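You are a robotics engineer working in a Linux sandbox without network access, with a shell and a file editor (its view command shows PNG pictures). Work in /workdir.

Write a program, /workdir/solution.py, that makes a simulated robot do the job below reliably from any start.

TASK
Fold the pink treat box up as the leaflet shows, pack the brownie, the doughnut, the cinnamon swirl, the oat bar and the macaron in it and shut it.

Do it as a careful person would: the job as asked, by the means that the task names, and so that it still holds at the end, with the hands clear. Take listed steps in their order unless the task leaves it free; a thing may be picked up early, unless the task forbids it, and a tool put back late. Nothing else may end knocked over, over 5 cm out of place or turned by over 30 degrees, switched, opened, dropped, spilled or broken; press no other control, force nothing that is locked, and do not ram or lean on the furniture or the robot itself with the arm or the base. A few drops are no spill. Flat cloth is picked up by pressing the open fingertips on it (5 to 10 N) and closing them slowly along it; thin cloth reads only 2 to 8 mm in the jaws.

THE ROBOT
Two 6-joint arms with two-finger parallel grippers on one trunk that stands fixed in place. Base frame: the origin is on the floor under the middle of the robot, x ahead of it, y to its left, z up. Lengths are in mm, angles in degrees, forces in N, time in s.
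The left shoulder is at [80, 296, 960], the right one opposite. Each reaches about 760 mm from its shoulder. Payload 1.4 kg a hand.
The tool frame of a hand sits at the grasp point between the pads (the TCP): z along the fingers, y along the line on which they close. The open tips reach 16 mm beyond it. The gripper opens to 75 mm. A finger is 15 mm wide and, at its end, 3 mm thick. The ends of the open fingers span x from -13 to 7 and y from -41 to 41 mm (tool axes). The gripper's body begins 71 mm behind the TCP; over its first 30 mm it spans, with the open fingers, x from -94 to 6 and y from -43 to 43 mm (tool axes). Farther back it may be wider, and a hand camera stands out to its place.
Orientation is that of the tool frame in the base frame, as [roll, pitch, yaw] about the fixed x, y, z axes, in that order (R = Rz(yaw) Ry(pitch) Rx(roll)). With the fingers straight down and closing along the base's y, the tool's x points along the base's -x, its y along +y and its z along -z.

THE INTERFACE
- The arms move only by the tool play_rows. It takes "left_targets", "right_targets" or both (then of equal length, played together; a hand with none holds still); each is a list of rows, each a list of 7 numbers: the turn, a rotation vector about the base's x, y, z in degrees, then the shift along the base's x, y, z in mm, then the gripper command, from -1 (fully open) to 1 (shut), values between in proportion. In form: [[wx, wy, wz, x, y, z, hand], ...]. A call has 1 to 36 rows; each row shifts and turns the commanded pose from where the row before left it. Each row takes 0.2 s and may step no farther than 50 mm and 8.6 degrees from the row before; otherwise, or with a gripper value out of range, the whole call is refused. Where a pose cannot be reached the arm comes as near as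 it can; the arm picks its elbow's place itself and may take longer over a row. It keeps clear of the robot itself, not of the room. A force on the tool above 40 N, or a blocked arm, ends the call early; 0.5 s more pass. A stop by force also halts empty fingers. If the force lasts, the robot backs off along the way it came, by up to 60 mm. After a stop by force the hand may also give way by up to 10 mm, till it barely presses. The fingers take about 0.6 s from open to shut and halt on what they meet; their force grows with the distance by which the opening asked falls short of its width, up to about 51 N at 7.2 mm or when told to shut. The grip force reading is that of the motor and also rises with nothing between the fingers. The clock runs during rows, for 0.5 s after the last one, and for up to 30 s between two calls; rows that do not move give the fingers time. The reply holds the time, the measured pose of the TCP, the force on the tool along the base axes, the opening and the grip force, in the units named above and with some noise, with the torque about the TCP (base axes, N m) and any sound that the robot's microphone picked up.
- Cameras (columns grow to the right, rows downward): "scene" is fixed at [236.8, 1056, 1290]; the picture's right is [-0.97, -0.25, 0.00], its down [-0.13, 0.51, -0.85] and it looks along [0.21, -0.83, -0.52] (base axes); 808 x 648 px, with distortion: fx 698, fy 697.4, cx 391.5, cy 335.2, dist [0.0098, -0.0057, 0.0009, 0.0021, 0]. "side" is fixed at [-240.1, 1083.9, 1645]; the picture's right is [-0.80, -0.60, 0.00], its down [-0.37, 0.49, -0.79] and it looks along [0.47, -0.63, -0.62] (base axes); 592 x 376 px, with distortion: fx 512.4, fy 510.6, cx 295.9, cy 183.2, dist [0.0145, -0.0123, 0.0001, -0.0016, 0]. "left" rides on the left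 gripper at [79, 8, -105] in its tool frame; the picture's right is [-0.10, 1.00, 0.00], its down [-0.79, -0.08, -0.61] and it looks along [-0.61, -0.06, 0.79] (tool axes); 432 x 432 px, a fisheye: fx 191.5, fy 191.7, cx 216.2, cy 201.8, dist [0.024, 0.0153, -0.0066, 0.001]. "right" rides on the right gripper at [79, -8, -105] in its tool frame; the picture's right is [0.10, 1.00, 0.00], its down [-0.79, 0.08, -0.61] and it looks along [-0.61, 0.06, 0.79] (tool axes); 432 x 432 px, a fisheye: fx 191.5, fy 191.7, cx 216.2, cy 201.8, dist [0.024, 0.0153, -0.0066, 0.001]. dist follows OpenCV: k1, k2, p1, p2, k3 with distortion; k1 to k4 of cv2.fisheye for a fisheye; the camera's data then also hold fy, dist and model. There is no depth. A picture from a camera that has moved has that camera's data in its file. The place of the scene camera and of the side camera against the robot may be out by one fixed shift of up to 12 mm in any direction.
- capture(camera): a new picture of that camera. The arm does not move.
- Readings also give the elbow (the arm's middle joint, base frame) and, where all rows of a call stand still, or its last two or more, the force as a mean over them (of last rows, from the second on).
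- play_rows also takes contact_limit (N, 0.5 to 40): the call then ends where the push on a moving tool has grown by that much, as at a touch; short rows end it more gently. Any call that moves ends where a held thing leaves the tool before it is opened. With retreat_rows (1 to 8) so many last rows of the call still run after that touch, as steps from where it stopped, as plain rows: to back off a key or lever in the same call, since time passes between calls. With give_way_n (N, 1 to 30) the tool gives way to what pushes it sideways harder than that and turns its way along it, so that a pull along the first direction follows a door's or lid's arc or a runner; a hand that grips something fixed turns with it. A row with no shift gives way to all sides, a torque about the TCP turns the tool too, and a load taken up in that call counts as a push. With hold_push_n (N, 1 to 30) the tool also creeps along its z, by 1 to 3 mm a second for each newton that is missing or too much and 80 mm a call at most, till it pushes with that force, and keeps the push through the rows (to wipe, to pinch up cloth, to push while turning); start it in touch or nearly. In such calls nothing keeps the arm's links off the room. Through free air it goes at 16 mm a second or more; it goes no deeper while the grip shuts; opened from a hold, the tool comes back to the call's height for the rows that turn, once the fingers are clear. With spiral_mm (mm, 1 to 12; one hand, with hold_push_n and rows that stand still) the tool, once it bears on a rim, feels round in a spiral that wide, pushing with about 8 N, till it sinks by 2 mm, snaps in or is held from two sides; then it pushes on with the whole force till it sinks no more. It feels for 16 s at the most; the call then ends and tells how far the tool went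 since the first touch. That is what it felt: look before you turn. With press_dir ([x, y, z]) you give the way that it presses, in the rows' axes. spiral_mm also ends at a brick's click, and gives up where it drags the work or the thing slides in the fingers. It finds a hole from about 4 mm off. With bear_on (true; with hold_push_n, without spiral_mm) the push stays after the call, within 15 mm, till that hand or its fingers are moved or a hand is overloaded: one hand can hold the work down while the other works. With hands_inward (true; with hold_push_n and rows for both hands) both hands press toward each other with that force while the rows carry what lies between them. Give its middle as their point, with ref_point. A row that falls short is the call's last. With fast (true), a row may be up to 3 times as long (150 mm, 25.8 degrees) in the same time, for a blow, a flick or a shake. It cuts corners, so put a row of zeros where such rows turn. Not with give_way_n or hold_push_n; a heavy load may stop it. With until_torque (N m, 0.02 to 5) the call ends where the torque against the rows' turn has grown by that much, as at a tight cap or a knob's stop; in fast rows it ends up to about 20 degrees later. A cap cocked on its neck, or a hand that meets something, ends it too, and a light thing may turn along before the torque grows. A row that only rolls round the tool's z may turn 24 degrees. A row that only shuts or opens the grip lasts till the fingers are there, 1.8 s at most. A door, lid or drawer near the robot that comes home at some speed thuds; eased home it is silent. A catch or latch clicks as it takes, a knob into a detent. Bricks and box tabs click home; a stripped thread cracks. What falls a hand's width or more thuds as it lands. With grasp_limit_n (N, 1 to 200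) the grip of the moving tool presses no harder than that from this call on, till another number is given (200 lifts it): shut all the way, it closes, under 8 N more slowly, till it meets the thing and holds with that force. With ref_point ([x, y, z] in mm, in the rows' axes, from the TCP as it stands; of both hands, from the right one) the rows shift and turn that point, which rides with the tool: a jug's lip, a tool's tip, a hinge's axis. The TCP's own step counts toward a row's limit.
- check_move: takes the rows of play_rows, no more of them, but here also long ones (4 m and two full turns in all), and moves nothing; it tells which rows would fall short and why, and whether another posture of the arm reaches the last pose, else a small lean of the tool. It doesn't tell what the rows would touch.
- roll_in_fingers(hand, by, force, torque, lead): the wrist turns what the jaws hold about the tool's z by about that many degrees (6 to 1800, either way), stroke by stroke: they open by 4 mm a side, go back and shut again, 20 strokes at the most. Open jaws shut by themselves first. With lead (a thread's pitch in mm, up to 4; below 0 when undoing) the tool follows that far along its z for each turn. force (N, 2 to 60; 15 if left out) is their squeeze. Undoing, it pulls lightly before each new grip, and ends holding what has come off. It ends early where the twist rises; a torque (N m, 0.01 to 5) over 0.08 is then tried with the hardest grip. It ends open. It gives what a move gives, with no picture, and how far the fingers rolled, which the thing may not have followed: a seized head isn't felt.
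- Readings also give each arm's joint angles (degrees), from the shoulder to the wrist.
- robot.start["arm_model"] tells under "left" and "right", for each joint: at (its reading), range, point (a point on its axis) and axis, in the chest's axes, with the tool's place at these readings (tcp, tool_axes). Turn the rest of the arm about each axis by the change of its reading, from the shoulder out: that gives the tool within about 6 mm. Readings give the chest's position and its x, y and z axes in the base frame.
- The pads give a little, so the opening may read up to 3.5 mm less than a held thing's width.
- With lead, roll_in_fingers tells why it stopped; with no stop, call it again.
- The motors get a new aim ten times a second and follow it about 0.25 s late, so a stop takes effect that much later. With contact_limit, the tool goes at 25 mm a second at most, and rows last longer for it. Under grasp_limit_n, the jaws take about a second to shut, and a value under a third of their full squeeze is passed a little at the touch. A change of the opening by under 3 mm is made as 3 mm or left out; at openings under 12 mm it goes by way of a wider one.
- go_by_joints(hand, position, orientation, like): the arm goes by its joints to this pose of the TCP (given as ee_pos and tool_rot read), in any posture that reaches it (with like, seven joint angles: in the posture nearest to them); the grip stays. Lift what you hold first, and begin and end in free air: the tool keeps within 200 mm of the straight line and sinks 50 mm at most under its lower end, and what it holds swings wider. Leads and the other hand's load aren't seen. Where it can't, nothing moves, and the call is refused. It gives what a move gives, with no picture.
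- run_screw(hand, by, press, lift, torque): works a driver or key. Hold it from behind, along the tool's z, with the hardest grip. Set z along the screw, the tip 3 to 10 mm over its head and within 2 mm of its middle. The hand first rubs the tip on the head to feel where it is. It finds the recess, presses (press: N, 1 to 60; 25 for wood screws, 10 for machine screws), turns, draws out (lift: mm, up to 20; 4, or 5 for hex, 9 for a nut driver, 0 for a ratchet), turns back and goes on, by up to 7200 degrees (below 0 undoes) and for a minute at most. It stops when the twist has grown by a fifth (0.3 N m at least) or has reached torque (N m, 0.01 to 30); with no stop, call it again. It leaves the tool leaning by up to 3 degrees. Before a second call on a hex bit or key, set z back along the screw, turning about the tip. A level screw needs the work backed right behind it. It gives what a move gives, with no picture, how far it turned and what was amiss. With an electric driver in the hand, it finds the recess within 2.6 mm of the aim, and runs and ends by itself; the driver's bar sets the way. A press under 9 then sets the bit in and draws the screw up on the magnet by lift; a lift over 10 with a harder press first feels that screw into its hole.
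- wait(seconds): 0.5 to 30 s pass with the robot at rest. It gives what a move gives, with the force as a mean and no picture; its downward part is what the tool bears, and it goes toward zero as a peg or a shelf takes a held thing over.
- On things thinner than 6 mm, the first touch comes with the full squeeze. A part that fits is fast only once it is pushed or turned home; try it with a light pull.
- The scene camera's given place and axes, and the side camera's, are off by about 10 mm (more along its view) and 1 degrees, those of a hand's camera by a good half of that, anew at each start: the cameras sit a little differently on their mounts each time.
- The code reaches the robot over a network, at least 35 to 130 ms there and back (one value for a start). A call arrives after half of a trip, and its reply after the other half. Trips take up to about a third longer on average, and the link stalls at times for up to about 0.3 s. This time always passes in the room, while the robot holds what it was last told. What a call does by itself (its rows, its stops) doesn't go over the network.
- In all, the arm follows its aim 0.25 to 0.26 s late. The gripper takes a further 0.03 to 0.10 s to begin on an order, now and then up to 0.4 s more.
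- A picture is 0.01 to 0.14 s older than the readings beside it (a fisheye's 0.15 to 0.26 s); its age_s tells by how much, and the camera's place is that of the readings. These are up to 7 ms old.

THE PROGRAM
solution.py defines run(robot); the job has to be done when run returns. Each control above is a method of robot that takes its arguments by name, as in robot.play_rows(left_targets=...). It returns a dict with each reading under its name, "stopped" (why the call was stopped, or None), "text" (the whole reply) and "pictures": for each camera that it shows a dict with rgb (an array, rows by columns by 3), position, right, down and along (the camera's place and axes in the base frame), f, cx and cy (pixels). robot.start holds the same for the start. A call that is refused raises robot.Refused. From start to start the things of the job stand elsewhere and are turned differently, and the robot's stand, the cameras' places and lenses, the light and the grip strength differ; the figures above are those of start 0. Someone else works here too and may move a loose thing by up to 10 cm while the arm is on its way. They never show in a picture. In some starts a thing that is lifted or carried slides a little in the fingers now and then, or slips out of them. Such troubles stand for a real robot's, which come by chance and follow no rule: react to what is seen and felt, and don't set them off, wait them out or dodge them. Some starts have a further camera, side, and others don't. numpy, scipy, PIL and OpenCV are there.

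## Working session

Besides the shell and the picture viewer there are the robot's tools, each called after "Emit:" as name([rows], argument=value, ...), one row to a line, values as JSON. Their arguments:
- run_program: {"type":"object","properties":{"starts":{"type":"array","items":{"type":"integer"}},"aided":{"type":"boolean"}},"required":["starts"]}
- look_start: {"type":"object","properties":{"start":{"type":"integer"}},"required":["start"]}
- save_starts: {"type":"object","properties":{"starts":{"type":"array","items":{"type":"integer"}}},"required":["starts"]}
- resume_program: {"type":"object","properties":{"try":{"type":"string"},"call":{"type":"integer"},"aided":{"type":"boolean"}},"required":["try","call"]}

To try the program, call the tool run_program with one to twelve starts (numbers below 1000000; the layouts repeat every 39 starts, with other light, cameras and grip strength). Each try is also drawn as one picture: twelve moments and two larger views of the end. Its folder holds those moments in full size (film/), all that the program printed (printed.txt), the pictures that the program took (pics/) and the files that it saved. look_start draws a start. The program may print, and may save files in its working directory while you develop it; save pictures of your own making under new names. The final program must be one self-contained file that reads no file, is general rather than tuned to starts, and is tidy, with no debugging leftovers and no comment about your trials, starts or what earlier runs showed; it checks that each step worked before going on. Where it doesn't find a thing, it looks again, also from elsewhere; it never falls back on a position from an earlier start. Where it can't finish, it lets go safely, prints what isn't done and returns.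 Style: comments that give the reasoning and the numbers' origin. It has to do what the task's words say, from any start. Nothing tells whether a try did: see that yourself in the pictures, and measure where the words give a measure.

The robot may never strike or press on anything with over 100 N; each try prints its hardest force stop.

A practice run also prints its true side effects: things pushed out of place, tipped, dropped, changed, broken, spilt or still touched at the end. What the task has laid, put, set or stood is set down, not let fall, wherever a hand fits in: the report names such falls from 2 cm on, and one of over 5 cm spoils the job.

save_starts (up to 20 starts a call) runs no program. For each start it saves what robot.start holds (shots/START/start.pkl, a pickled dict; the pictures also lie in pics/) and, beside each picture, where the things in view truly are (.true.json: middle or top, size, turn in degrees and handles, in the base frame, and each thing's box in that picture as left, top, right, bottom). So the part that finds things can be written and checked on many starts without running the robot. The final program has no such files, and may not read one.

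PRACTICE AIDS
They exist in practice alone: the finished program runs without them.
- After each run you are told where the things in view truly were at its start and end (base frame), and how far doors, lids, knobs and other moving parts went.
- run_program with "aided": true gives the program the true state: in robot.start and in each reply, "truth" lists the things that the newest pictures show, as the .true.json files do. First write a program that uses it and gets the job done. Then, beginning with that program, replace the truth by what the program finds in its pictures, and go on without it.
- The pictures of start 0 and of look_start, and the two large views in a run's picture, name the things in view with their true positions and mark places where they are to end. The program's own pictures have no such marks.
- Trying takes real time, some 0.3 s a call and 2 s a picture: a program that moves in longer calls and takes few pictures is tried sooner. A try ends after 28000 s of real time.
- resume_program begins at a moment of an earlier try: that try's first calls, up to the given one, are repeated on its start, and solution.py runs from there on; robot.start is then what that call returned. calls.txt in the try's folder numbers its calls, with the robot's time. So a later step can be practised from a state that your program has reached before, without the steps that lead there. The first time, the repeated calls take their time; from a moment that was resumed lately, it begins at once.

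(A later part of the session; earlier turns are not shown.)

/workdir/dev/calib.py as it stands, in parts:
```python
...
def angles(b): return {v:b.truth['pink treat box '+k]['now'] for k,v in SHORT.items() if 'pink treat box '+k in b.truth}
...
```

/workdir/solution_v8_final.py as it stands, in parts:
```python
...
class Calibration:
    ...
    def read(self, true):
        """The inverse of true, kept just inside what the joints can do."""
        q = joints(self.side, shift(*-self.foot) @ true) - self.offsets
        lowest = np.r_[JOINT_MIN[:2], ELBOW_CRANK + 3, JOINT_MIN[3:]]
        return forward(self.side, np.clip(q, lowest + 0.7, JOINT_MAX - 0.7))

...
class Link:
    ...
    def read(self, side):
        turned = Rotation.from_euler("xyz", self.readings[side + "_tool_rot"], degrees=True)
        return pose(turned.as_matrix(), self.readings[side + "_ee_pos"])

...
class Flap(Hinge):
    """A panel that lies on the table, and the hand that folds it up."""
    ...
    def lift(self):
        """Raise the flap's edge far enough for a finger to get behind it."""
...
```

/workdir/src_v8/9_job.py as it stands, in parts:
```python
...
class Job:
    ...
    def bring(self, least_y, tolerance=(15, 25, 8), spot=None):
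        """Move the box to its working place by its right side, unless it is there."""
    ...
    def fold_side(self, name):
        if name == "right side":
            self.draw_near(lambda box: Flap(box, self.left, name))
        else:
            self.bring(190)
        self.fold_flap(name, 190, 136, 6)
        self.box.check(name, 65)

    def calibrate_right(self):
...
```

Emit:
run_program(starts=[246,1,3,5,9,13,20,27], aided=true)

```text
start 246: the program ran to its end; ended at 1305 s after 766 calls; force stops 0; side effects: none; picture: runs/125_start246/film.png
truly, at the start (base frame, mm): pink treat box middle [364.0, 143.0, 741.0], turned 14.0 degrees; brownie middle [449.0, -267.0, 766.0], turned 91.0 degrees; pink treat box inside top [364.0, 145.0, 743.0], turned 14.0 degrees; doughnut middle [364.0, -263.0, 763.0], turned 87.0 degrees; cinnamon swirl middle [279.0, -258.0, 763.0], turned 127.0 degrees; oat bar middle [431.0, -163.0, 763.0], turned 174.0 degrees; macaron middle [312.0, -157.0, 764.0], turned 87.0 degrees; serving board middle [369.0, -208.0, 746.0], turned 87.0 degrees; pink treat box left front ear middle [270.0, 12.0, 741.0], turned to -0.0 degrees (shut 90.0, open 0.0); pink treat box left side middle [245.0, 114.0, 741.0], turned to 0.0 degrees (shut 90.0, open 0.0); pink treat box front wall middle [390.0, 41.0, 741.0], turned to -0.0 degrees (shut 90.0, open 0.0); pink treat box wall top middle [397.0, 12.0, 741.0], turned to -0.0 degrees (shut 90.0, open 0.0); pink treat box inner wall middle [404.0, -17.0, 741.0], turned to -0.0 degrees (shut 90.0, open 0.0); pink treat box left back ear middle [220.0, 216.0, 741.0], turned to 0.0 degrees (shut 90.0, open 0.0); pink treat box back wall middle [339.0, 246.0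, 741.0], turned to -0.0 degrees (shut 90.0, open 0.0); pink treat box right front ear middle [509.0, 71.0, 741.0], turned to -0.0 degrees (shut 90.0, open 0.0)
truly, at the end (base frame, mm): pink treat box middle [372.0, 89.0, 741.0], turned -1.0 degrees; brownie middle [326.0, 74.0, 757.0], turned 180.0 degrees; pink treat box inside top [372.0, 91.0, 743.0], turned -1.0 degrees; doughnut middle [318.0, 132.0, 754.0], turned 88.0 degrees; cinnamon swirl middle [424.0, 130.0, 754.0], turned -144.0 degrees; oat bar middle [410.0, 69.0, 754.0], turned 179.0 degrees; macaron middle [372.0, 137.0, 755.0], turned 131.0 degrees; serving board middle [369.0, -208.0, 746.0], turned 87.0 degrees; pink treat box left back ear middle [306.0, 166.0, 768.0], turned to 89.5 degrees (shut 90.0, open 0.0); pink treat box back wall middle [373.0, 170.0, 768.0], turned to 87.7 degrees (shut 90.0, open 0.0); pink treat box right back ear middle [441.0, 165.0, 768.0], turned to 89.5 degrees (shut 90.0, open 0.0); pink treat box lid middle [372.0, 97.0, 793.0], turned to 93.5 degrees (shut 90.0, open 0.0); pink treat box left lid wing middle [283.0, 95.0, 773.0], turned to 96.6 degrees (shut 90.0, open 0.0); pink treat box left side middle [276.0, 91.0, 768.0], turned to 89.5 degrees (shut 90.0, open 0.0); pink treat box right lid wing middle [461.0, 93.0, 773.0], turned to 98.9 degrees (shut 90.0, open 0.0); pink treat box right side middle [469.0, 88.0, 768.0], turned to 89.6 degrees (shut 90.0, open 0.0)
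truly, parts that move: pink treat box left front ear turns from 90 (shut) to 0 (open) degrees: -0 at the start, -1 to 154.8 on the way, 89.6 at the end; pink treat box left side turns from 90 (shut) to 0 (open) degrees: 0 at the start, 0 to 135 on the way, 89.5 at the end; pink treat box front wall turns from 90 (shut) to 0 (open) degrees: -0 at the start, -0.1 to 91.4 on the way, 89.5 at the end; pink treat box wall top turns from 90 (shut) to 0 (open) degrees: -0 at the start, -0.1 to 92.7 on the way, 88.5 at the end; pink treat box inner wall turns from 90 (shut) to 0 (open) degrees: -0 at the start, -0 to 125 on the way, 90.7 at the end; pink treat box left back ear turns from 90 (shut) to 0 (open) degrees: 0 at the start, -1 to 151 on the way, 89.5 at the end; pink treat box back wall turns from 90 (shut) to 0 (open) degrees: -0 at the start, -0.5 to 90.5 on the way, 87.7 at the end; pink treat box right front ear turns from 90 (shut) to 0 (open) degrees: -0 at the start, -0.5 to 153.3 on the way, 89.6 at the end

start 1: the program ran to its end; ended at 1527 s after 944 calls; force stops 1, the hardest at 40 N; side effects: none; picture: runs/125_start1/film.png
truly, at the start (base frame, mm): pink treat box middle [395.0, 230.0, 741.0], turned -2.0 degrees; brownie middle [275.0, -77.0, 766.0], turned -86.0 degrees; pink treat box inside top [395.0, 232.0, 743.0], turned -2.0 degrees; doughnut middle [359.0, -76.0, 763.0], turned -90.0 degrees; cinnamon swirl middle [445.0, -76.0, 763.0], turned -50.0 degrees; oat bar middle [299.0, -180.0, 763.0], turned -3.0 degrees; macaron middle [419.0, -179.0, 764.0], turned -90.0 degrees; pink treat box front wall middle [391.0, 124.0, 741.0], turned to -0.0 degrees (shut 90.0, open 0.0); pink treat box wall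 top middle [390.0, 95.0, 741.0], turned to -0.0 degrees (shut 90.0, open 0.0); pink treat box left front ear middle [268.0, 130.0, 741.0], turned to -0.0 degrees (shut 90.0, open 0.0); pink treat box left side middle [272.0, 235.0, 741.0], turned to 0.0 degrees (shut 90.0, open 0.0); pink treat box inner wall middle [389.0, 65.0, 741.0], turned to -0.0 degrees (shut 90.0, open 0.0); pink treat box right front ear middle [514.0, 120.0, 741.0], turned to -0.0 degrees (shut 90.0, open 0.0); pink treat box right side middle [518.0, 225.0, 741.0], turned to 0.0 degrees (shut 90.0, open 0.0); pink treat box back wall middle [400.0, 336.0, 741.0], turned to -0.0 degrees (shut 90.0, open 0.0); pink treat box left back ear middle [277.0, 340.0, 741.0], turned to 0.0 degrees (shut 90.0, open 0.0)
truly, at the end (base frame, mm): pink treat box middle [386.0, 97.0, 741.0], turned -1.0 degrees; brownie middle [340.0, 80.0, 757.0], turned -91.0 degrees; pink treat box inside top [386.0, 99.0, 743.0], turned -1.0 degrees; doughnut middle [335.0, 139.0, 754.0], turned -73.0 degrees; cinnamon swirl middle [442.0, 133.0, 754.0], turned -51.0 degrees; oat bar middle [424.0, 72.0, 754.0], turned -2.0 degrees; macaron middle [387.0, 143.0, 755.0], turned -16.0 degrees; pink treat box left back ear middle [320.0, 174.0, 768.0], turned to 89.5 degrees (shut 90.0, open 0.0); pink treat box back wall middle [387.0, 177.0, 768.0], turned to 87.8 degrees (shut 90.0, open 0.0); serving board middle [358.0, -132.0, 746.0], turned -90.0 degrees; pink treat box right back ear middle [455.0, 171.0, 768.0], turned to 89.5 degrees (shut 90.0, open 0.0); pink treat box lid middle [386.0, 104.0, 792.0], turned to 93.9 degrees (shut 90.0, open 0.0); pink treat box left lid wing middle [296.0, 103.0, 772.0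], turned to 97.2 degrees (shut 90.0, open 0.0); pink treat box left side middle [289.0, 99.0, 768.0], turned to 89.5 degrees (shut 90.0, open 0.0); pink treat box right lid wing middle [475.0, 99.0, 772.0], turned to 98.3 degrees (shut 90.0, open 0.0); pink treat box right side middle [482.0, 95.0, 768.0], turned to 89.8 degrees (shut 90.0, open 0.0)
truly, parts that move: pink treat box front wall turns from 90 (shut) to 0 (open) degrees: -0 at the start, -0.1 to 91.7 on the way, 89.5 at the end; pink treat box wall top turns from 90 (shut) to 0 (open) degrees: -0 at the start, -0.1 to 92.6 on the way, 88.1 at the end; pink treat box left front ear turns from 90 (shut) to 0 (open) degrees: -0 at the start, -0.7 to 154.1 on the way, 89.6 at the end; pink treat box left side turns from 90 (shut) to 0 (open) degrees: 0 at the start, 0 to 134.8 on the way, 89.5 at the end; pink treat box inner wall turns from 90 (shut) to 0 (open) degrees: -0 at the start, -0 to 125.9 on the way, 91.2 at the end; pink treat box right front ear turns from 90 (shut) to 0 (open) degrees: -0 at the start, -1.6 to 153.8 on the way, 89.6 at the end; pink treat box right side turns from 90 (shut) to 0 (open) degrees: 0 at the start, 0 to 135.6 on the way, 89.8 at the end; pink treat box back wall turns from 90 (shut) to 0 (open) degrees: -0 at the start, -1.3 to 90.5 on the way, 87.8 at the end
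lift the inner wall's edge: TEST look stroke+7
fold the left front ear: TEST look fold_ear+28
fold the left back ear: TEST look bring+18
lock the front wall: TEST grip bring+20
fold the lid's flap: TEST grip overfold+5
fold the lid's right wing: TEST look pinch+6
fold the lid's left wing: TEST look stroke+7
shut the lid: TEST look tuck+11

start 3: the program ran to its end; ended at 1551 s after 970 calls; force stops 0; side effects: none; picture: runs/125_start3/film.png
truly, at the start (base frame, mm): pink treat box middle [379.0, 255.0, 741.0], turned 37.0 degrees; brownie middle [556.0, -131.0, 766.0], turned 115.0 degrees; pink treat box inside top [377.0, 256.0, 743.0], turned 37.0 degrees; doughnut middle [477.0, -161.0, 763.0], turned 111.0 degrees; cinnamon swirl middle [397.0, -192.0, 763.0], turned 151.0 degrees; oat bar middle [498.0, -43.0, 763.0], turned -162.0 degrees; macaron middle [386.0, -86.0, 764.0], turned 111.0 degrees; pink treat box left front ear middle [345.0, 96.0, 741.0], turned to -0.0 degrees (shut 90.0, open 0.0); pink treat box left side middle [281.0, 180.0, 741.0], turned to 0.0 degrees (shut 90.0, open 0.0); pink treat box front wall middle [443.0, 171.0, 741.0], turned to -0.0 degrees (shut 90.0, open 0.0); pink treat box wall top middle [461.0, 147.0, 741.0], turned to -0.0 degrees (shut 90.0, open 0.0); serving board middle [459.0, -109.0, 746.0], turned 111.0 degrees; pink treat box inner wall middle [479.0, 124.0, 741.0], turned to -0.0 degrees (shut 90.0, open 0.0); pink treat box left back ear middle [217.0, 263.0, 741.0], turned to 0.0 degrees (shut 90.0, open 0.0); pink treat box back wall middle [314.0, 339.0, 741.0], turned to -0.0 degrees (shut 90.0, open 0.0); pink treat box right front ear middle [540.0, 246.0,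 741.0], turned to -0.0 degrees (shut 90.0, open 0.0)
truly, at the end (base frame, mm): pink treat box middle [380.0, 78.0, 741.0], turned 1.0 degrees; brownie middle [334.0, 64.0, 757.0], turned -179.0 degrees; pink treat box inside top [380.0, 80.0, 743.0], turned 1.0 degrees; doughnut middle [330.0, 120.0, 754.0], turned 128.0 degrees; cinnamon swirl middle [435.0, 117.0, 754.0], turned 152.0 degrees; oat bar middle [420.0, 60.0, 754.0], turned -180.0 degrees; macaron middle [380.0, 130.0, 755.0], turned 97.0 degrees; pink treat box left back ear middle [312.0, 153.0, 768.0], turned to 89.5 degrees (shut 90.0, open 0.0); pink treat box back wall middle [379.0, 158.0, 768.0], turned to 87.7 degrees (shut 90.0, open 0.0); pink treat box right back ear middle [446.0, 156.0, 768.0], turned to 89.5 degrees (shut 90.0, open 0.0); serving board middle [459.0, -110.0, 746.0], turned 111.0 degrees; pink treat box lid middle [380.0, 85.0, 794.0], turned to 93.0 degrees (shut 90.0, open 0.0); pink treat box left lid wing middle [291.0, 81.0, 773.0], turned to 97.1 degrees (shut 90.0, open 0.0); pink treat box left side middle [284.0, 76.0, 768.0], turned to 89.4 degrees (shut 90.0, open 0.0); pink treat box right lid wing middle [469.0, 84.0, 773.0], turned to 98.2 degrees (shut 90.0, open 0.0); pink treat box wall top middle [382.0, 2.0, 795.0], turned to 87.9 degrees (shut 90.0, open 0.0)
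truly, parts that move: pink treat box left front ear turns from 90 (shut) to 0 (open) degrees: -0 at the start, -0.3 to 153.6 on the way, 89.6 at the end; pink treat box left side turns from 90 (shut) to 0 (open) degrees: 0 at the start, 0 to 134.3 on the way, 89.4 at the end; pink treat box front wall turns from 90 (shut) to 0 (open) degrees: -0 at the start, -0.3 to 94.4 on the way, 89.5 at the end; pink treat box wall top turns from 90 (shut) to 0 (open) degrees: -0 at the start, -0.2 to 90.7 on the way, 87.9 at the end; pink treat box inner wall turns from 90 (shut) to 0 (open) degrees: -0 at the start, -0 to 125 on the way, 91.3 at the end; pink treat box left back ear turns from 90 (shut) to 0 (open) degrees: 0 at the start, -0.8 to 152.8 on the way, 89.5 at the end; pink treat box back wall turns from 90 (shut) to 0 (open) degrees: -0 at the start, -1.4 to 90.5 on the way, 87.7 at the end; pink treat box right front ear turns from 90 (shut) to 0 (open) degrees: -0 at the start, -0.7 to 153.8 on the way, 89.6 at the end
fold the right side: TEST look stroke+7
fold the right front ear: TEST look fold_ear+28
fold the left front ear: TEST grip fold_ear+24
fold the left back ear: TEST grip bring+20
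fold the right back ear: TEST grip fold_ear+24
raise the front wall: TEST look raise_front_wall+15
shut the lid: TEST look swing_over+20

start 5: the program ran to its end; ended at 1436 s after 916 calls; force stops 1, the hardest at 40 N; side effects: none; picture: runs/125_start5/film.png
truly, at the start (base frame, mm): pink treat box middle [437.0, 215.0, 741.0], turned -10.0 degrees; brownie middle [257.0, -102.0, 766.0], turned -86.0 degrees; pink treat box inside top [437.0, 217.0, 743.0], turned -10.0 degrees; doughnut middle [342.0, -102.0, 763.0], turned -90.0 degrees; cinnamon swirl middle [427.0, -101.0, 763.0], turned -50.0 degrees; oat bar middle [281.0, -205.0, 763.0], turned -3.0 degrees; macaron middle [401.0, -204.0, 764.0], turned -90.0 degrees; serving board middle [340.0, -157.0, 746.0], turned -90.0 degrees; pink treat box left front ear middle [297.0, 133.0, 741.0], turned to -0.0 degrees (shut 90.0, open 0.0); pink treat box left side middle [315.0, 236.0, 741.0], turned to 0.0 degrees (shut 90.0, open 0.0); pink treat box front wall middle [418.0, 111.0, 741.0], turned to -0.0 degrees (shut 90.0, open 0.0); pink treat box wall top middle [413.0, 82.0, 741.0], turned to -0.0 degrees (shut 90.0, open 0.0); pink treat box inner wall middle [408.0, 53.0, 741.0], turned to -0.0 degrees (shut 90.0, open 0.0); pink treat box left back ear middle [333.0, 340.0, 741.0], turned to 0.0 degrees (shut 90.0, open 0.0); pink treat box right front ear middle [540.0, 91.0, 741.0], turned to -0.0 degrees (shut 90.0, open 0.0); pink treat box back wall middle [455.0, 320.0, 741.0], turned to -0.0 degrees (shut 90.0, open 0.0)
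truly, at the end (base frame, mm): pink treat box middle [379.0, 96.0, 741.0], turned -1.0 degrees; brownie middle [334.0, 80.0, 757.0], turned -91.0 degrees; pink treat box inside top [379.0, 98.0, 743.0], turned -1.0 degrees; doughnut middle [330.0, 137.0, 754.0], turned -88.0 degrees; cinnamon swirl middle [437.0, 138.0, 754.0], turned -50.0 degrees; oat bar middle [416.0, 74.0, 754.0], turned -2.0 degrees; serving board middle [340.0, -157.0, 746.0], turned -90.0 degrees; pink treat box left back ear middle [313.0, 173.0, 768.0], turned to 89.5 degrees (shut 90.0, open 0.0); pink treat box back wall middle [380.0, 176.0, 768.0], turned to 87.7 degrees (shut 90.0, open 0.0); pink treat box right back ear middle [448.0, 171.0, 768.0], turned to 89.5 degrees (shut 90.0, open 0.0); pink treat box lid middle [379.0, 103.0, 793.0], turned to 93.6 degrees (shut 90.0, open 0.0); pink treat box left lid wing middle [288.0, 102.0, 772.0], turned to 93.6 degrees (shut 90.0, open 0.0); pink treat box left side middle [282.0, 97.0, 768.0], turned to 89.5 degrees (shut 90.0, open 0.0); pink treat box right lid wing middle [468.0, 99.0, 772.0], turned to 98.1 degrees (shut 90.0, open 0.0); pink treat box right side middle [476.0, 94.0, 768.0], turned to 89.5 degrees (shut 90.0, open 0.0)
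truly, parts that move: pink treat box left front ear turns from 90 (shut) to 0 (open) degrees: -0 at the start, -0.6 to 149 on the way, 89.6 at the end; pink treat box left side turns from 90 (shut) to 0 (open) degrees: 0 at the start, 0 to 134.6 on the way, 89.5 at the end; pink treat box front wall turns from 90 (shut) to 0 (open) degrees: -0 at the start, -0.1 to 90.8 on the way, 89.5 at the end; pink treat box wall top turns from 90 (shut) to 0 (open) degrees: -0 at the start, -0.1 to 92.4 on the way, 88.5 at the end; pink treat box inner wall turns from 90 (shut) to 0 (open) degrees: -0 at the start, -0 to 124.6 on the way, 90.8 at the end; pink treat box left back ear turns from 90 (shut) to 0 (open) degrees: 0 at the start, -0.6 to 154.8 on the way, 89.5 at the end; pink treat box right front ear turns from 90 (shut) to 0 (open) degrees: -0 at the start, -0.8 to 153 on the way, 89.6 at the end; pink treat box back wall turns from 90 (shut) to 0 (open) degrees: -0 at the start, -0.6 to 90.5 on the way, 87.7 at the end
fold the left side: TEST grip overfold+5
lock the front wall: TEST look pin_base+5
fold the lid's flap: TEST look overfold+12
fold the lid's left wing: TEST look pinch+6
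shut the lid: TEST look tuck+11

start 9: the program ran to its end; ended at 1669 s after 1038 calls; force stops 0; side effects: none; picture: runs/125_start9/film.png
truly, at the start (base frame, mm): pink treat box middle [522.0, 224.0, 741.0], turned -35.0 degrees; brownie middle [401.0, -80.0, 766.0], turned -85.0 degrees; pink treat box inside top [523.0, 225.0, 743.0], turned -35.0 degrees; doughnut middle [486.0, -79.0, 763.0], turned -89.0 degrees; cinnamon swirl middle [571.0, -78.0, 763.0], turned -49.0 degrees; oat bar middle [426.0, -183.0, 763.0], turned -2.0 degrees; macaron middle [546.0, -181.0, 764.0], turned -89.0 degrees; pink treat box left front ear middle [361.0, 207.0, 741.0], turned to -0.0 degrees (shut 90.0, open 0.0); pink treat box inner wall middle [428.0, 88.0, 741.0], turned to -0.0 degrees (shut 90.0, open 0.0); pink treat box wall top middle [445.0, 112.0, 741.0], turned to -0.0 degrees (shut 90.0, open 0.0); pink treat box front wall middle [462.0, 136.0, 741.0], turned to -0.0 degrees (shut 90.0, open 0.0); pink treat box left side middle [420.0, 293.0, 741.0], turned to 0.0 degrees (shut 90.0, open 0.0); pink treat box right front ear middle [563.0, 67.0, 741.0], turned to -0.0 degrees (shut 90.0, open 0.0); serving board middle [485.0, -134.0, 746.0], turned -89.0 degrees; pink treat box left back ear middle [480.0, 380.0, 741.0], turned to 0.0 degrees (shut 90.0, open 0.0); pink treat box right side middle [623.0, 154.0, 741.0], turned to 0.0 degrees (shut 90.0, open 0.0)
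truly, at the end (base frame, mm): pink treat box middle [404.0, 82.0, 741.0], turned -1.0 degrees; brownie middle [358.0, 69.0, 757.0], turned -91.0 degrees; pink treat box inside top [404.0, 84.0, 743.0], turned -1.0 degrees; doughnut middle [354.0, 124.0, 754.0], turned -85.0 degrees; cinnamon swirl middle [465.0, 123.0, 754.0], turned -34.0 degrees; oat bar middle [443.0, 62.0, 754.0], turned -2.0 degrees; macaron middle [406.0, 131.0, 755.0], turned -16.0 degrees; pink treat box left back ear middle [339.0, 159.0, 768.0], turned to 89.6 degrees (shut 90.0, open 0.0); pink treat box back wall middle [406.0, 162.0, 768.0], turned to 87.8 degrees (shut 90.0, open 0.0); pink treat box right back ear middle [473.0, 157.0, 768.0], turned to 89.5 degrees (shut 90.0, open 0.0); serving board middle [485.0, -134.0, 746.0], turned -89.0 degrees; pink treat box left lid wing middle [315.0, 88.0, 772.0], turned to 97.4 degrees (shut 90.0, open 0.0); pink treat box lid middle [405.0, 89.0, 792.0], turned to 94.2 degrees (shut 90.0, open 0.0); pink treat box left side middle [308.0, 84.0, 768.0], turned to 89.6 degrees (shut 90.0, open 0.0); pink treat box right lid wing middle [494.0, 85.0, 772.0], turned to 97.7 degrees (shut 90.0, open 0.0); pink treat box left front ear middle [336.0, 7.0, 768.0], turned to 89.6 degrees (shut 90.0, open 0.0)
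truly, parts that move: pink treat box left front ear turns from 90 (shut) to 0 (open) degrees: -0 at the start, -1.1 to 152 on the way, 89.6 at the end; pink treat box inner wall turns from 90 (shut) to 0 (open) degrees: -0 at the start, -0.1 to 125.2 on the way, 91.5 at the end; pink treat box wall top turns from 90 (shut) to 0 (open) degrees: -0 at the start, -0.1 to 89.2 on the way, 87.7 at the end; pink treat box front wall turns from 90 (shut) to 0 (open) degrees: -0 at the start, -0.1 to 92 on the way, 89.5 at the end; pink treat box left side turns from 90 (shut) to 0 (open) degrees: 0 at the start, 0 to 135.1 on the way, 89.6 at the end; pink treat box right front ear turns from 90 (shut) to 0 (open) degrees: -0 at the start, -0.8 to 153.7 on the way, 89.6 at the end; pink treat box left back ear turns from 90 (shut) to 0 (open) degrees: 0 at the start, -2.6 to 152.9 on the way, 89.6 at the end; pink treat box right side turns from 90 (shut) to 0 (open) degrees: 0 at the start, 0 to 134.9 on the way, 89.6 at the end
fold the left side: TEST grip bring+20
fold the right front ear: TEST grip fold_ear+21
fold the right back ear: TEST grip fold_ear+24
raise the front wall: TEST look bring+18
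lock the front wall: TEST grip roll_inner_wall+44
fold the lid's flap: TEST grip overfold+5
fold the lid's right wing: TEST look stroke+7
fold the lid's left wing: TEST grip overfold+5
pack treat 5 of 5: right arm: stopped in row 5 (right hand): the held thing left the tool; the commanded pose is now the measured one
shut the lid: TEST look swing_over+20

start 13: the program ran to its end; ended at 1471 s after 913 calls; force stops 0; side effects: none; picture: runs/125_start13/film.png
truly, at the start (base frame, mm): pink treat box middle [366.0, 211.0, 741.0], turned -17.0 degrees; brownie middle [250.0, -27.0, 766.0], turned -92.0 degrees; pink treat box inside top [366.0, 213.0, 743.0], turned -17.0 degrees; doughnut middle [334.0, -36.0, 763.0], turned -96.0 degrees; cinnamon swirl middle [419.0, -45.0, 763.0], turned -56.0 degrees; oat bar middle [262.0, -132.0, 763.0], turned -9.0 degrees; macaron middle [382.0, -145.0, 764.0], turned -96.0 degrees; pink treat box front wall middle [335.0, 110.0, 741.0], turned to -0.0 degrees (shut 90.0, open 0.0); pink treat box wall top middle [327.0, 82.0, 741.0], turned to -0.0 degrees (shut 90.0, open 0.0); pink treat box inner wall middle [318.0, 53.0, 741.0], turned to -0.0 degrees (shut 90.0, open 0.0); pink treat box left front ear middle [218.0, 146.0, 741.0], turned to -0.0 degrees (shut 90.0, open 0.0); pink treat box left side middle [248.0, 247.0, 741.0], turned to 0.0 degrees (shut 90.0, open 0.0); pink treat box right front ear middle [453.0, 76.0, 741.0], turned to -0.0 degrees (shut 90.0, open 0.0); pink treat box right side middle [484.0, 176.0, 741.0], turned to 0.0 degrees (shut 90.0, open 0.0); pink treat box back wall middle [396.0, 313.0, 741.0], turned to -0.0 degrees (shut 90.0, open 0.0); serving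 board middle [327.0, -91.0, 746.0], turned -96.0 degrees
truly, at the end (base frame, mm): pink treat box middle [411.0, 121.0, 741.0], turned 0.0 degrees; brownie middle [367.0, 103.0, 757.0], turned -90.0 degrees; pink treat box inside top [411.0, 123.0, 743.0], turned 0.0 degrees; doughnut middle [361.0, 161.0, 754.0], turned -94.0 degrees; cinnamon swirl middle [455.0, 164.0, 754.0], turned -116.0 degrees; oat bar middle [445.0, 102.0, 754.0], turned 1.0 degrees; macaron middle [409.0, 174.0, 755.0], turned -23.0 degrees; pink treat box left back ear middle [343.0, 197.0, 768.0], turned to 89.6 degrees (shut 90.0, open 0.0); pink treat box back wall middle [410.0, 201.0, 768.0], turned to 87.7 degrees (shut 90.0, open 0.0); pink treat box right back ear middle [478.0, 198.0, 768.0], turned to 89.6 degrees (shut 90.0, open 0.0); pink treat box lid middle [411.0, 128.0, 793.0], turned to 93.7 degrees (shut 90.0, open 0.0); pink treat box left lid wing middle [321.0, 125.0, 772.0], turned to 96.4 degrees (shut 90.0, open 0.0); pink treat box left side middle [314.0, 121.0, 768.0], turned to 89.5 degrees (shut 90.0, open 0.0); serving board middle [327.0, -91.0, 746.0], turned -96.0 degrees; pink treat box right lid wing middle [500.0, 126.0, 772.0], turned to 96.8 degrees (shut 90.0, open 0.0); pink treat box right side middle [508.0, 122.0, 768.0], turned to 89.5 degrees (shut 90.0, open 0.0)
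truly, parts that move: pink treat box front wall turns from 90 (shut) to 0 (open) degrees: -0 at the start, -0.1 to 90.9 on the way, 89.5 at the end; pink treat box wall top turns from 90 (shut) to 0 (open) degrees: -0 at the start, -0.1 to 89.1 on the way, 87.7 at the end; pink treat box inner wall turns from 90 (shut) to 0 (open) degrees: -0 at the start, -0 to 124.2 on the way, 91.6 at the end; pink treat box left front ear turns from 90 (shut) to 0 (open) degrees: -0 at the start, -0.3 to 154.6 on the way, 89.6 at the end; pink treat box left side turns from 90 (shut) to 0 (open) degrees: 0 at the start, 0 to 132.4 on the way, 89.5 at the end; pink treat box right front ear turns from 90 (shut) to 0 (open) degrees: -0 at the start, -1.2 to 154.2 on the way, 89.6 at the end; pink treat box right side turns from 90 (shut) to 0 (open) degrees: 0 at the start, 0 to 135.2 on the way, 89.5 at the end; pink treat box back wall turns from 90 (shut) to 0 (open) degrees: -0 at the start, -0.5 to 90.5 on the way, 87.7 at the end
fold the left side: TEST grip pinch+20
lift the inner wall's edge: TEST look stroke+7
fold the lid's right wing: TEST grip pinch+20
shut the lid: TEST look tuck+11

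start 20: the program ran to its end; ended at 865 s after 564 calls; force stops 1, the hardest at 40 N; side effects: none; picture: runs/125_start20/film.png
truly, at the start (base frame, mm): pink treat box middle [465.0, 209.0, 741.0], turned -27.0 degrees; brownie middle [418.0, -86.0, 766.0], turned -80.0 degrees; pink treat box inside top [466.0, 210.0, 743.0], turned -27.0 degrees; doughnut middle [502.0, -76.0, 763.0], turned -84.0 degrees; cinnamon swirl middle [587.0, -67.0, 763.0], turned -44.0 degrees; oat bar middle [453.0, -186.0, 763.0], turned 3.0 degrees; macaron middle [572.0, -172.0, 764.0], turned -84.0 degrees; pink treat box left front ear middle [308.0, 171.0, 741.0], turned to -0.0 degrees (shut 90.0, open 0.0); pink treat box wall top middle [403.0, 88.0, 741.0], turned to -0.0 degrees (shut 90.0, open 0.0); pink treat box inner wall middle [390.0, 62.0, 741.0], turned to -0.0 degrees (shut 90.0, open 0.0); pink treat box front wall middle [417.0, 115.0, 741.0], turned to -0.0 degrees (shut 90.0, open 0.0); pink treat box left side middle [356.0, 265.0, 741.0], turned to 0.0 degrees (shut 90.0, open 0.0); serving board middle [507.0, -131.0, 746.0], turned -84.0 degrees; pink treat box right front ear middle [527.0, 59.0, 741.0], turned to -0.0 degrees (shut 90.0, open 0.0); pink treat box left back ear middle [404.0, 358.0, 741.0], turned to 0.0 degrees (shut 90.0, open 0.0); pink treat box right side middle [575.0, 152.0, 741.0], turned to 0.0 degrees (shut 90.0, open 0.0)
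truly, at the end (base frame, mm): pink treat box middle [407.0, 209.0, 742.0], turned 1.0 degrees; brownie middle [418.0, -86.0, 766.0], turned -80.0 degrees; pink treat box inside top [407.0, 211.0, 743.0], turned 1.0 degrees; doughnut middle [502.0, -76.0, 763.0], turned -84.0 degrees; cinnamon swirl middle [587.0, -67.0, 763.0], turned -44.0 degrees; oat bar middle [453.0, -186.0, 763.0], turned 3.0 degrees; macaron middle [572.0, -172.0, 764.0], turned -84.0 degrees; pink treat box left lid wing middle [290.0, 417.0, 742.0], turned to 0.6 degrees (shut 90.0, open 0.0); pink treat box lid middle [403.0, 415.0, 741.0], turned to 0.0 degrees (shut 90.0, open 0.0); pink treat box left back ear middle [333.0, 284.0, 773.0], turned to 88.7 degrees (shut 90.0, open 0.0); pink treat box lid flap middle [401.0, 511.0, 742.0], turned to 0.0 degrees (shut 90.0, open 0.0); pink treat box back wall middle [405.0, 315.0, 742.0], turned to -0.0 degrees (shut 90.0, open 0.0); pink treat box right back ear middle [478.0, 287.0, 773.0], turned to 88.2 degrees (shut 90.0, open 0.0); pink treat box right lid wing middle [515.0, 421.0, 742.0], turned to 0.6 degrees (shut 90.0, open 0.0); pink treat box left side middle [305.0, 207.0, 768.0], turned to 79.2 degrees (shut 90.0, open 0.0); pink treat box right side middle [508.0, 211.0, 768.0], turned to 78.8 degrees (shut 90.0, open 0.0)
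truly, parts that move: pink treat box left front ear turns from 90 (shut) to 0 (open) degrees: -0 at the start, -0.4 to 154.7 on the way, 89.4 at the end; pink treat box wall top turns from 90 (shut) to 0 (open) degrees: -0 at the start, -0.5 to 12.6 on the way, -0.3 at the end; pink treat box inner wall turns from 90 (shut) to 0 (open) degrees: -0 at the start, -0 to 81 on the way, 39.9 at the end; pink treat box front wall turns from 90 (shut) to 0 (open) degrees: -0 at the start, -0.1 to 9 on the way, 7.1 at the end; pink treat box left side turns from 90 (shut) to 0 (open) degrees: 0 at the start, 0 to 134.5 on the way, 79.2 at the end; pink treat box right front ear turns from 90 (shut) to 0 (open) degrees: -0 at the start, -0.4 to 154.1 on the way, 88.5 at the end; pink treat box left back ear turns from 90 (shut) to 0 (open) degrees: 0 at the start, -0.5 to 153.4 on the way, 88.7 at the end; pink treat box right side turns from 90 (shut) to 0 (open) degrees: 0 at the start, 0 to 133.7 on the way, 78.8 at the end
fold the right side: TEST look draw_near+29
fold the left side: TEST look stroke+7
lift the inner wall's edge: TEST look lift+14
fold the right back ear: TEST look fold_ear+28
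raise the front wall: the front wall stands at only 7 degrees
raise the front wall: the front wall stands at only 8 degrees
raise the front wall: the front wall stands at only 22 degrees
raise the front wall: the front wall stands at only 10 degrees
FAIL raise the front wall

start 27: the program ran to its end; ended at 1746 s after 1097 calls; force stops 3, the hardest at 44 N; side effects: none; picture: runs/125_start27/film.png
truly, at the start (base frame, mm): pink treat box middle [365.0, 169.0, 741.0], turned -7.0 degrees; brownie middle [251.0, -78.0, 766.0], turned -93.0 degrees; pink treat box inside top [365.0, 171.0, 743.0], turned -7.0 degrees; doughnut middle [335.0, -88.0, 763.0], turned -97.0 degrees; cinnamon swirl middle [420.0, -98.0, 763.0], turned -57.0 degrees; oat bar middle [262.0, -183.0, 763.0], turned -10.0 degrees; macaron middle [381.0, -197.0, 764.0], turned -97.0 degrees; serving board middle [327.0, -142.0, 746.0], turned -97.0 degrees; pink treat box front wall middle [352.0, 64.0, 741.0], turned to -0.0 degrees (shut 90.0, open 0.0); pink treat box wall top middle [349.0, 34.0, 741.0], turned to -0.0 degrees (shut 90.0, open 0.0); pink treat box left front ear middle [230.0, 79.0, 741.0], turned to -0.0 degrees (shut 90.0, open 0.0); pink treat box inner wall middle [345.0, 5.0, 741.0], turned to -0.0 degrees (shut 90.0, open 0.0); pink treat box left side middle [243.0, 183.0, 741.0], turned to 0.0 degrees (shut 90.0, open 0.0); pink treat box right front ear middle [475.0, 50.0, 741.0], turned to -0.0 degrees (shut 90.0, open 0.0); pink treat box right side middle [487.0, 154.0, 741.0], turned to 0.0 degrees (shut 90.0, open 0.0); pink treat box back wall middle [377.0, 274.0, 741.0], turned to -0.0 degrees (shut 90.0, open 0.0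)
truly, at the end (base frame, mm): pink treat box middle [392.0, 59.0, 741.0], turned -2.0 degrees; brownie middle [344.0, 33.0, 757.0], turned -1.0 degrees; pink treat box inside top [392.0, 60.0, 743.0], turned -2.0 degrees; doughnut middle [337.0, 85.0, 754.0], turned -77.0 degrees; cinnamon swirl middle [449.0, 89.0, 754.0], turned -59.0 degrees; oat bar middle [426.0, 33.0, 754.0], turned -3.0 degrees; macaron middle [392.0, 107.0, 755.0], turned -9.0 degrees; serving board middle [327.0, -142.0, 746.0], turned -97.0 degrees; pink treat box left back ear middle [328.0, 136.0, 767.0], turned to 89.5 degrees (shut 90.0, open 0.0); pink treat box back wall middle [395.0, 139.0, 768.0], turned to 87.7 degrees (shut 90.0, open 0.0); pink treat box lid middle [392.0, 66.0, 793.0], turned to 93.1 degrees (shut 90.0, open 0.0); pink treat box left lid wing middle [303.0, 65.0, 773.0], turned to 96.2 degrees (shut 90.0, open 0.0); pink treat box wall top middle [390.0, -17.0, 795.0], turned to 88.3 degrees (shut 90.0, open 0.0); pink treat box left side middle [296.0, 62.0, 768.0], turned to 91.4 degrees (shut 90.0, open 0.0); pink treat box left front ear middle [323.0, -15.0, 767.0], turned to 89.6 degrees (shut 90.0, open 0.0); pink treat box front wall middle [390.0, -21.0, 768.0], turned to 89.5 degrees (shut 90.0, open 0.0)
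truly, parts that move: pink treat box front wall turns from 90 (shut) to 0 (open) degrees: -0 at the start, -0.1 to 93.4 on the way, 89.5 at the end; pink treat box wall top turns from 90 (shut) to 0 (open) degrees: -0 at the start, -0.1 to 89.8 on the way, 88.3 at the end; pink treat box left front ear turns from 90 (shut) to 0 (open) degrees: -0 at the start, -0.2 to 154.9 on the way, 89.6 at the end; pink treat box inner wall turns from 90 (shut) to 0 (open) degrees: -0 at the start, -0 to 126.1 on the way, 90.9 at the end; pink treat box left side turns from 90 (shut) to 0 (open) degrees: 0 at the start, 0 to 133.6 on the way, 91.4 at the end; pink treat box right front ear turns from 90 (shut) to 0 (open) degrees: -0 at the start, -2 to 153.5 on the way, 89.6 at the end; pink treat box right side turns from 90 (shut) to 0 (open) degrees: 0 at the start, 0 to 135.9 on the way, 91.4 at the end; pink treat box back wall turns from 90 (shut) to 0 (open) degrees: -0 at the start, -0.3 to 90.5 on the way, 87.7 at the end
fold the right side: TEST grip overfold+5
lift the inner wall's edge: TEST look stroke+7
fold the left back ear: TEST grip fold_ear+24
lock the front wall: TEST look roll_inner_wall+11
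fold the lid's right wing: TEST look flatten+4
fold the lid's left wing: TEST grip pinch+20
raise the back wall: TEST look press_wall_top+13
pack treat 4 of 5: right arm: stopped in row 5 (right hand): the held thing left the tool; the commanded pose is now the measured one
shut the lid: TEST look tuck+11
shut the lid: left arm: stopped in row 14 (left hand): the force on the tool passed its limit at 44 N (the readings are from after the stop); the commanded pose is now the measured one
```

```bash
cd /workdir; tools/lg 125_start20 4 "look|PRINT|DONE" ; tools/lg 125_start20 9 "raise_front|PRINT" | head -24; grep -h "DONE lift the inner" runs/1[012]*/log.txt | grep -o "IW=[0-9]*" | sort | uniq -c | tr '\n' ' '; tools/lg 125_start246 12 "pinch"
```

```text
## 125_start20
410 look l stroke+7 #38 d1 n196 a0.99 z0.7 err -2.9,3.6,0.8
413 look l stroke+7 #39 d0 n168 a0.99 z1.0 err -2.7,3.3,0.8
428 look l lift+14 #40 d5 n106 a0.99 z0.9 err -3.0,4.9,1.1 IW=9(8)
432 look l stroke+7 #41 d1 n153 a0.99 z0.6 err -2.8,4.4,0.7 IW=9(8)
434 look l stroke+7 #42 d1 n165 a0.99 z1.3 err -3.1,4.0,0.6 IW=10(8)
450 look l lift+14 #43 d3 n93 a0.99 z1.4 err -2.6,4.6,0.9 IW=25(24)
450 PRINT lift the inner wall's edge: TEST look lift+14
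469 look l stroke+7 #44 d2 n194 a0.99 z1.1 err -2.2,3.9,0.9 IW=24(24)
472 look l stroke+7 #45 d2 n163 a0.99 z1.8 err -2.8,2.9,0.6 IW=24(24)
488 look l lift+14 #46 d2 n87 a0.99 z1.5 err -3.8,4.6,1.3 IW=41(40)
488 DONE lift the inner wall's edge RS=78 LS=79 IW=40 411,195,0 
## 125_start20
674 look r raise_front_wall+5 #67 d5 n172 a0.99 z-3.8 err -0.6,-0.6,0.8
677 look r raise_front_wall+5 #68 d1 n184 a0.99 z-3.5 err -0.6,0.3,0.6
680 m r raise_front_wall+7 p-15,-151,29 e-2,-3,-2 F-1,-2,0 g0.0/37 | 407,206,1 FW=2 WT=5 IW=58
683 m r raise_front_wall+11 p-13,-47,80 e0,1,2 F-3,-3,0 g0.0/38 | 407,206,1 WT=-0
689 m r raise_front_wall+14 p-12,-173,74 e1,2,-1 F2,2,-0 g0.0/38 | 407,206,1 IW=40
690 look r raise_front_wall+15 #70 d0 n166 a0.98 z-4.2 err 1.1,-0.2,0.1 FW=7(3) IW=33(40)
699 m l raise_front+7 p1,35,90 e-0,-0,-1 F-1,0,-1 g0.0/43 | 407,206,1
699 PRINT raise the front wall: the front wall stands at only 7 degrees
726 look r raise_front_wall+5 #73 d3 n170 a0.99 z-4.4 err -0.9,1.6,0.7 FW=4(3) IW=38(40)
730 look r raise_front_wall+5 #74 d0 n185 a0.98 z-3.6 err -0.6,2.0,0.5 FW=4(3) IW=38(40)
733 m r raise_front_wall+7 p-13,-151,31 e-0,-3,-0 F-3,-3,0 g0.0/44 | 407,206,1 FW=7 WT=4 IW=54
735 m r raise_front_wall+11 p-13,-47,80 e-0,1,2 F-3,-3,0 g0.0/43 | 407,206,1 WT=-0
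742 m r raise_front_wall+14 p-12,-175,73 e1,0,-1 F2,1,-1 g0.0/43 | 407,206,1 IW=40
743 look r raise_front_wall+15 #76 d2 n169 a0.98 z-4.4 err 1.1,0.2,0.1 FW=8(5) IW=36(40)
752 m l raise_front+7 p2,36,90 e0,-0,-2 F-2,0,-0 g0.0/38 | 407,207,1
752 PRINT raise the front wall: the front wall stands at only 8 degrees
779 look r raise_front_wall+5 #79 d4 n162 a0.99 z-4.3 err -0.3,1.6,0.6 FW=6(5) IW=37(40)
782 look r raise_front_wall+5 #80 d1 n183 a0.98 z-3.5 err -0.4,1.9,0.5 FW=6(5) IW=38(40)
785 m r raise_front_wall+7 p-14,-152,31 e-1,-5,-0 F-1,-1,0 g0.0/40 | 407,207,1 WT=3 IW=52
788 m r raise_front_wall+11 p-13,-48,80 e-0,0,2 F-4,-4,-0 g0.0/40 | 407,207,1 WT=-0
794 m r raise_front_wall+14 p-12,-174,74 e1,0,-1 F3,2,-1 g0.0/40 | 407,207,1 IW=40
795 look r raise_front_wall+15 #81 d18 n151 a0.98 z-3.5 err 1.2,-15.6,0.5 FW=22(6) IW=26(40)
803 m l raise_front+7 p2,52,89 e1,1,-2 F0,0,-1 g0.0/41 | 407,208,1
      3 IW=21       6 IW=22      15 IW=23      17 IW=24       1 IW=25       1 IW=26       1 IW=40 ## 125_start246
756 look l pinch+6 #71 d2 n134 a0.99 z0.3 err 13.9,-2.8,-0.0 RW=32(32)
759 look l pinch+6 #72 d0 n128 a0.99 z0.4 err 13.7,-3.0,-0.1 RW=32(32)
760 m l pinch+9 p111,216,5 e0,1,-0 F0,0,2 g52.0/0 | 358,138,3
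761 m l pinch+18 p111,215,3 e-2,0,1 F-3,1,5 g36.9/3 | 358,138,3
766 m l pinch+19 p91,215,26 e-1,0,-1 F3,1,-1 g2.5/22 | 360,136,4 z747
767 m l pinch+20 p90,215,26 e-2,0,-1 F2,1,-1 g2.5/22 | 360,136,4 z747
```

```bash
cd /workdir && python3 - <<'E'
p='src/9_job.py'; s=open(p).read()
old='''        self.bring(190)
        Flap(self.box, self.left, "inner wall").lift()
'''
new='''        self.bring(190)
        if self.box.angles["inner wall"] < 18:      # much steeper, it would not lift the front wall
            Flap(self.box, self.left, "inner wall").lift()
'''
assert old in s; open(p,'w').write(s.replace(old,new))
E
tools/lg 125_start27 20 | sed -n '/TEST/,$p' | cut -c1-125 | head -34
```

```text
1596 PRINT shut the lid: TEST look tuck+11
1618 look l swing_over+18 #142 d7 n203 a0.95 z0.3 err -9.9,-1.4,-0.3 BW=51(47) LID=25(30) FL=53(51)
1623 look l swing_over+18 #143 d0 n204 a0.86 z0.4 err -9.5,-1.0,-0.0 BW=49(47) LID=27(30) FL=53(51)
1630 look r swing_over+20 #144 d2 n108 a0.98 z-1.7 err -7.5,-1.5,0.3 BW=47(20) LID=28(64) FL=53(51)
1635 look r swing_over+20 #145 d3 n78 a0.96 z0.3 err -8.2,-2.4,-0.8 BW=46(20) LID=28(64) FL=53(51)
1637 m r swing_over+21 p-0,-79,32 e-2,1,-0 F-1,1,0 g0.0/38 | 394,95,-1
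1639 m l swing_over+26 p-2,30,150 e-2,-18,31 F2,9,22 g0.0/35 | 394,95,-1 LS=92 LID=58 RW=105 LW=104
1643 m l swing_over+28 p-9,2,143 e-10,-49,69 F0,0,2 g0.0/0 | 393,87,-1 RW=100
1643 PRINT shut the lid: left arm: stopped in row 14 (left hand): the force on the tool passed its limit at 44 N (the reading
1663 look l swing_over+18 #146 d5 n150 a0.96 z-0.6 err -8.0,-1.0,0.3 BW=40(37) LID=32(37)
1666 look l swing_over+18 #147 d1 n138 a0.96 z-0.2 err -9.6,-1.8,0.2 BW=42(37) LID=31(37)
1674 look r swing_over+20 #148 d1 n84 a0.98 z-1.9 err -9.1,-1.4,0.7 BW=40(37) LID=35(37)
1679 look r swing_over+20 #149 d2 n77 a0.97 z0.7 err -8.2,-3.6,-0.3 BW=38(37) LID=34(37)
1680 m r swing_over+21 p0,-80,33 e-2,-0,0 F-1,-1,1 g0.0/39 | 393,87,-1
1683 m l swing_over+26 p-1,32,131 e-1,-10,16 F0,2,10 g0.0/35 | 393,87,-1 BW=72 LID=57
1688 m l swing_over+28 p-0,46,79 e-1,-5,4 F1,-0,2 g0.0/35 | 393,85,-1 BW=84 LID=67
1690 m r tuck+10 p0,-147,101 e-1,0,-1 F-0,-1,-1 g0.0/39 | 393,85,-1
1692 look r tuck+11 #150 d9 n139 a0.96 z-3.4 err -7.5,1.6,0.1 BW=89(84) LID=63(67) FL=57(51)
1694 m r tuck+12 p0,-105,95 e-2,1,1 F-3,-3,0 g0.0/39 | 393,85,-1
1695 look r tuck+13 #151 d4 n42 a0.98 z1.4 err -7.5,1.6,0.1 BW=88(84) LID=64(68) FL=57(51)
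1700 m r tuck+17 p-0,-61,67 e-4,-9,-5 F2,-1,-1 g0.0/39 | 393,85,-1 FL=96
1701 m r tuck+20 p-0,-61,67 e-4,-9,-5 F1,-1,-0 g0.0/38 | 393,85,-1
1703 m r tuck+25 p3,-56,52 e-1,-5,-1 F1,0,2 g0.0/39 | 394,91,-1 LID=70
1707 m l tuck+26 p-2,7,71 e-3,1,8 F1,7,12 g0.0/36 | 392,75,-1 BW=90 LID=73 FL=114
1710 m r tuck+28 p2,-113,112 e0,-0,-0 F2,1,-1 g0.0/39 | 392,75,-1 LID=78 FL=98
1720 m l press_home+2 p1,-37,54 e-0,2,1 F-1,-0,2 g0.0/35 | 392,59,-2 LID=92 FL=88
1728 m l press_home+4 p2,-37,132 e1,-0,-2 F2,-2,1 g0.0/34 | 392,59,-2 BW=88
1740 look r look_from_front+3 #152 d28 n152 a0.96 z-2.6 err -5.9,-0.4,0.3 BW=92(88) LID=92(93) FL=88(87)
1746 DONE shut the lid RS=91 LS=91 RBE=89 LBE=90 RFE=90 LFE=90 FW=90 WT=88 IW=91 BW=88 LID=93 RW=99 LW=96 FL=87 386,59,-2 m(-
1746 FINISHED
```

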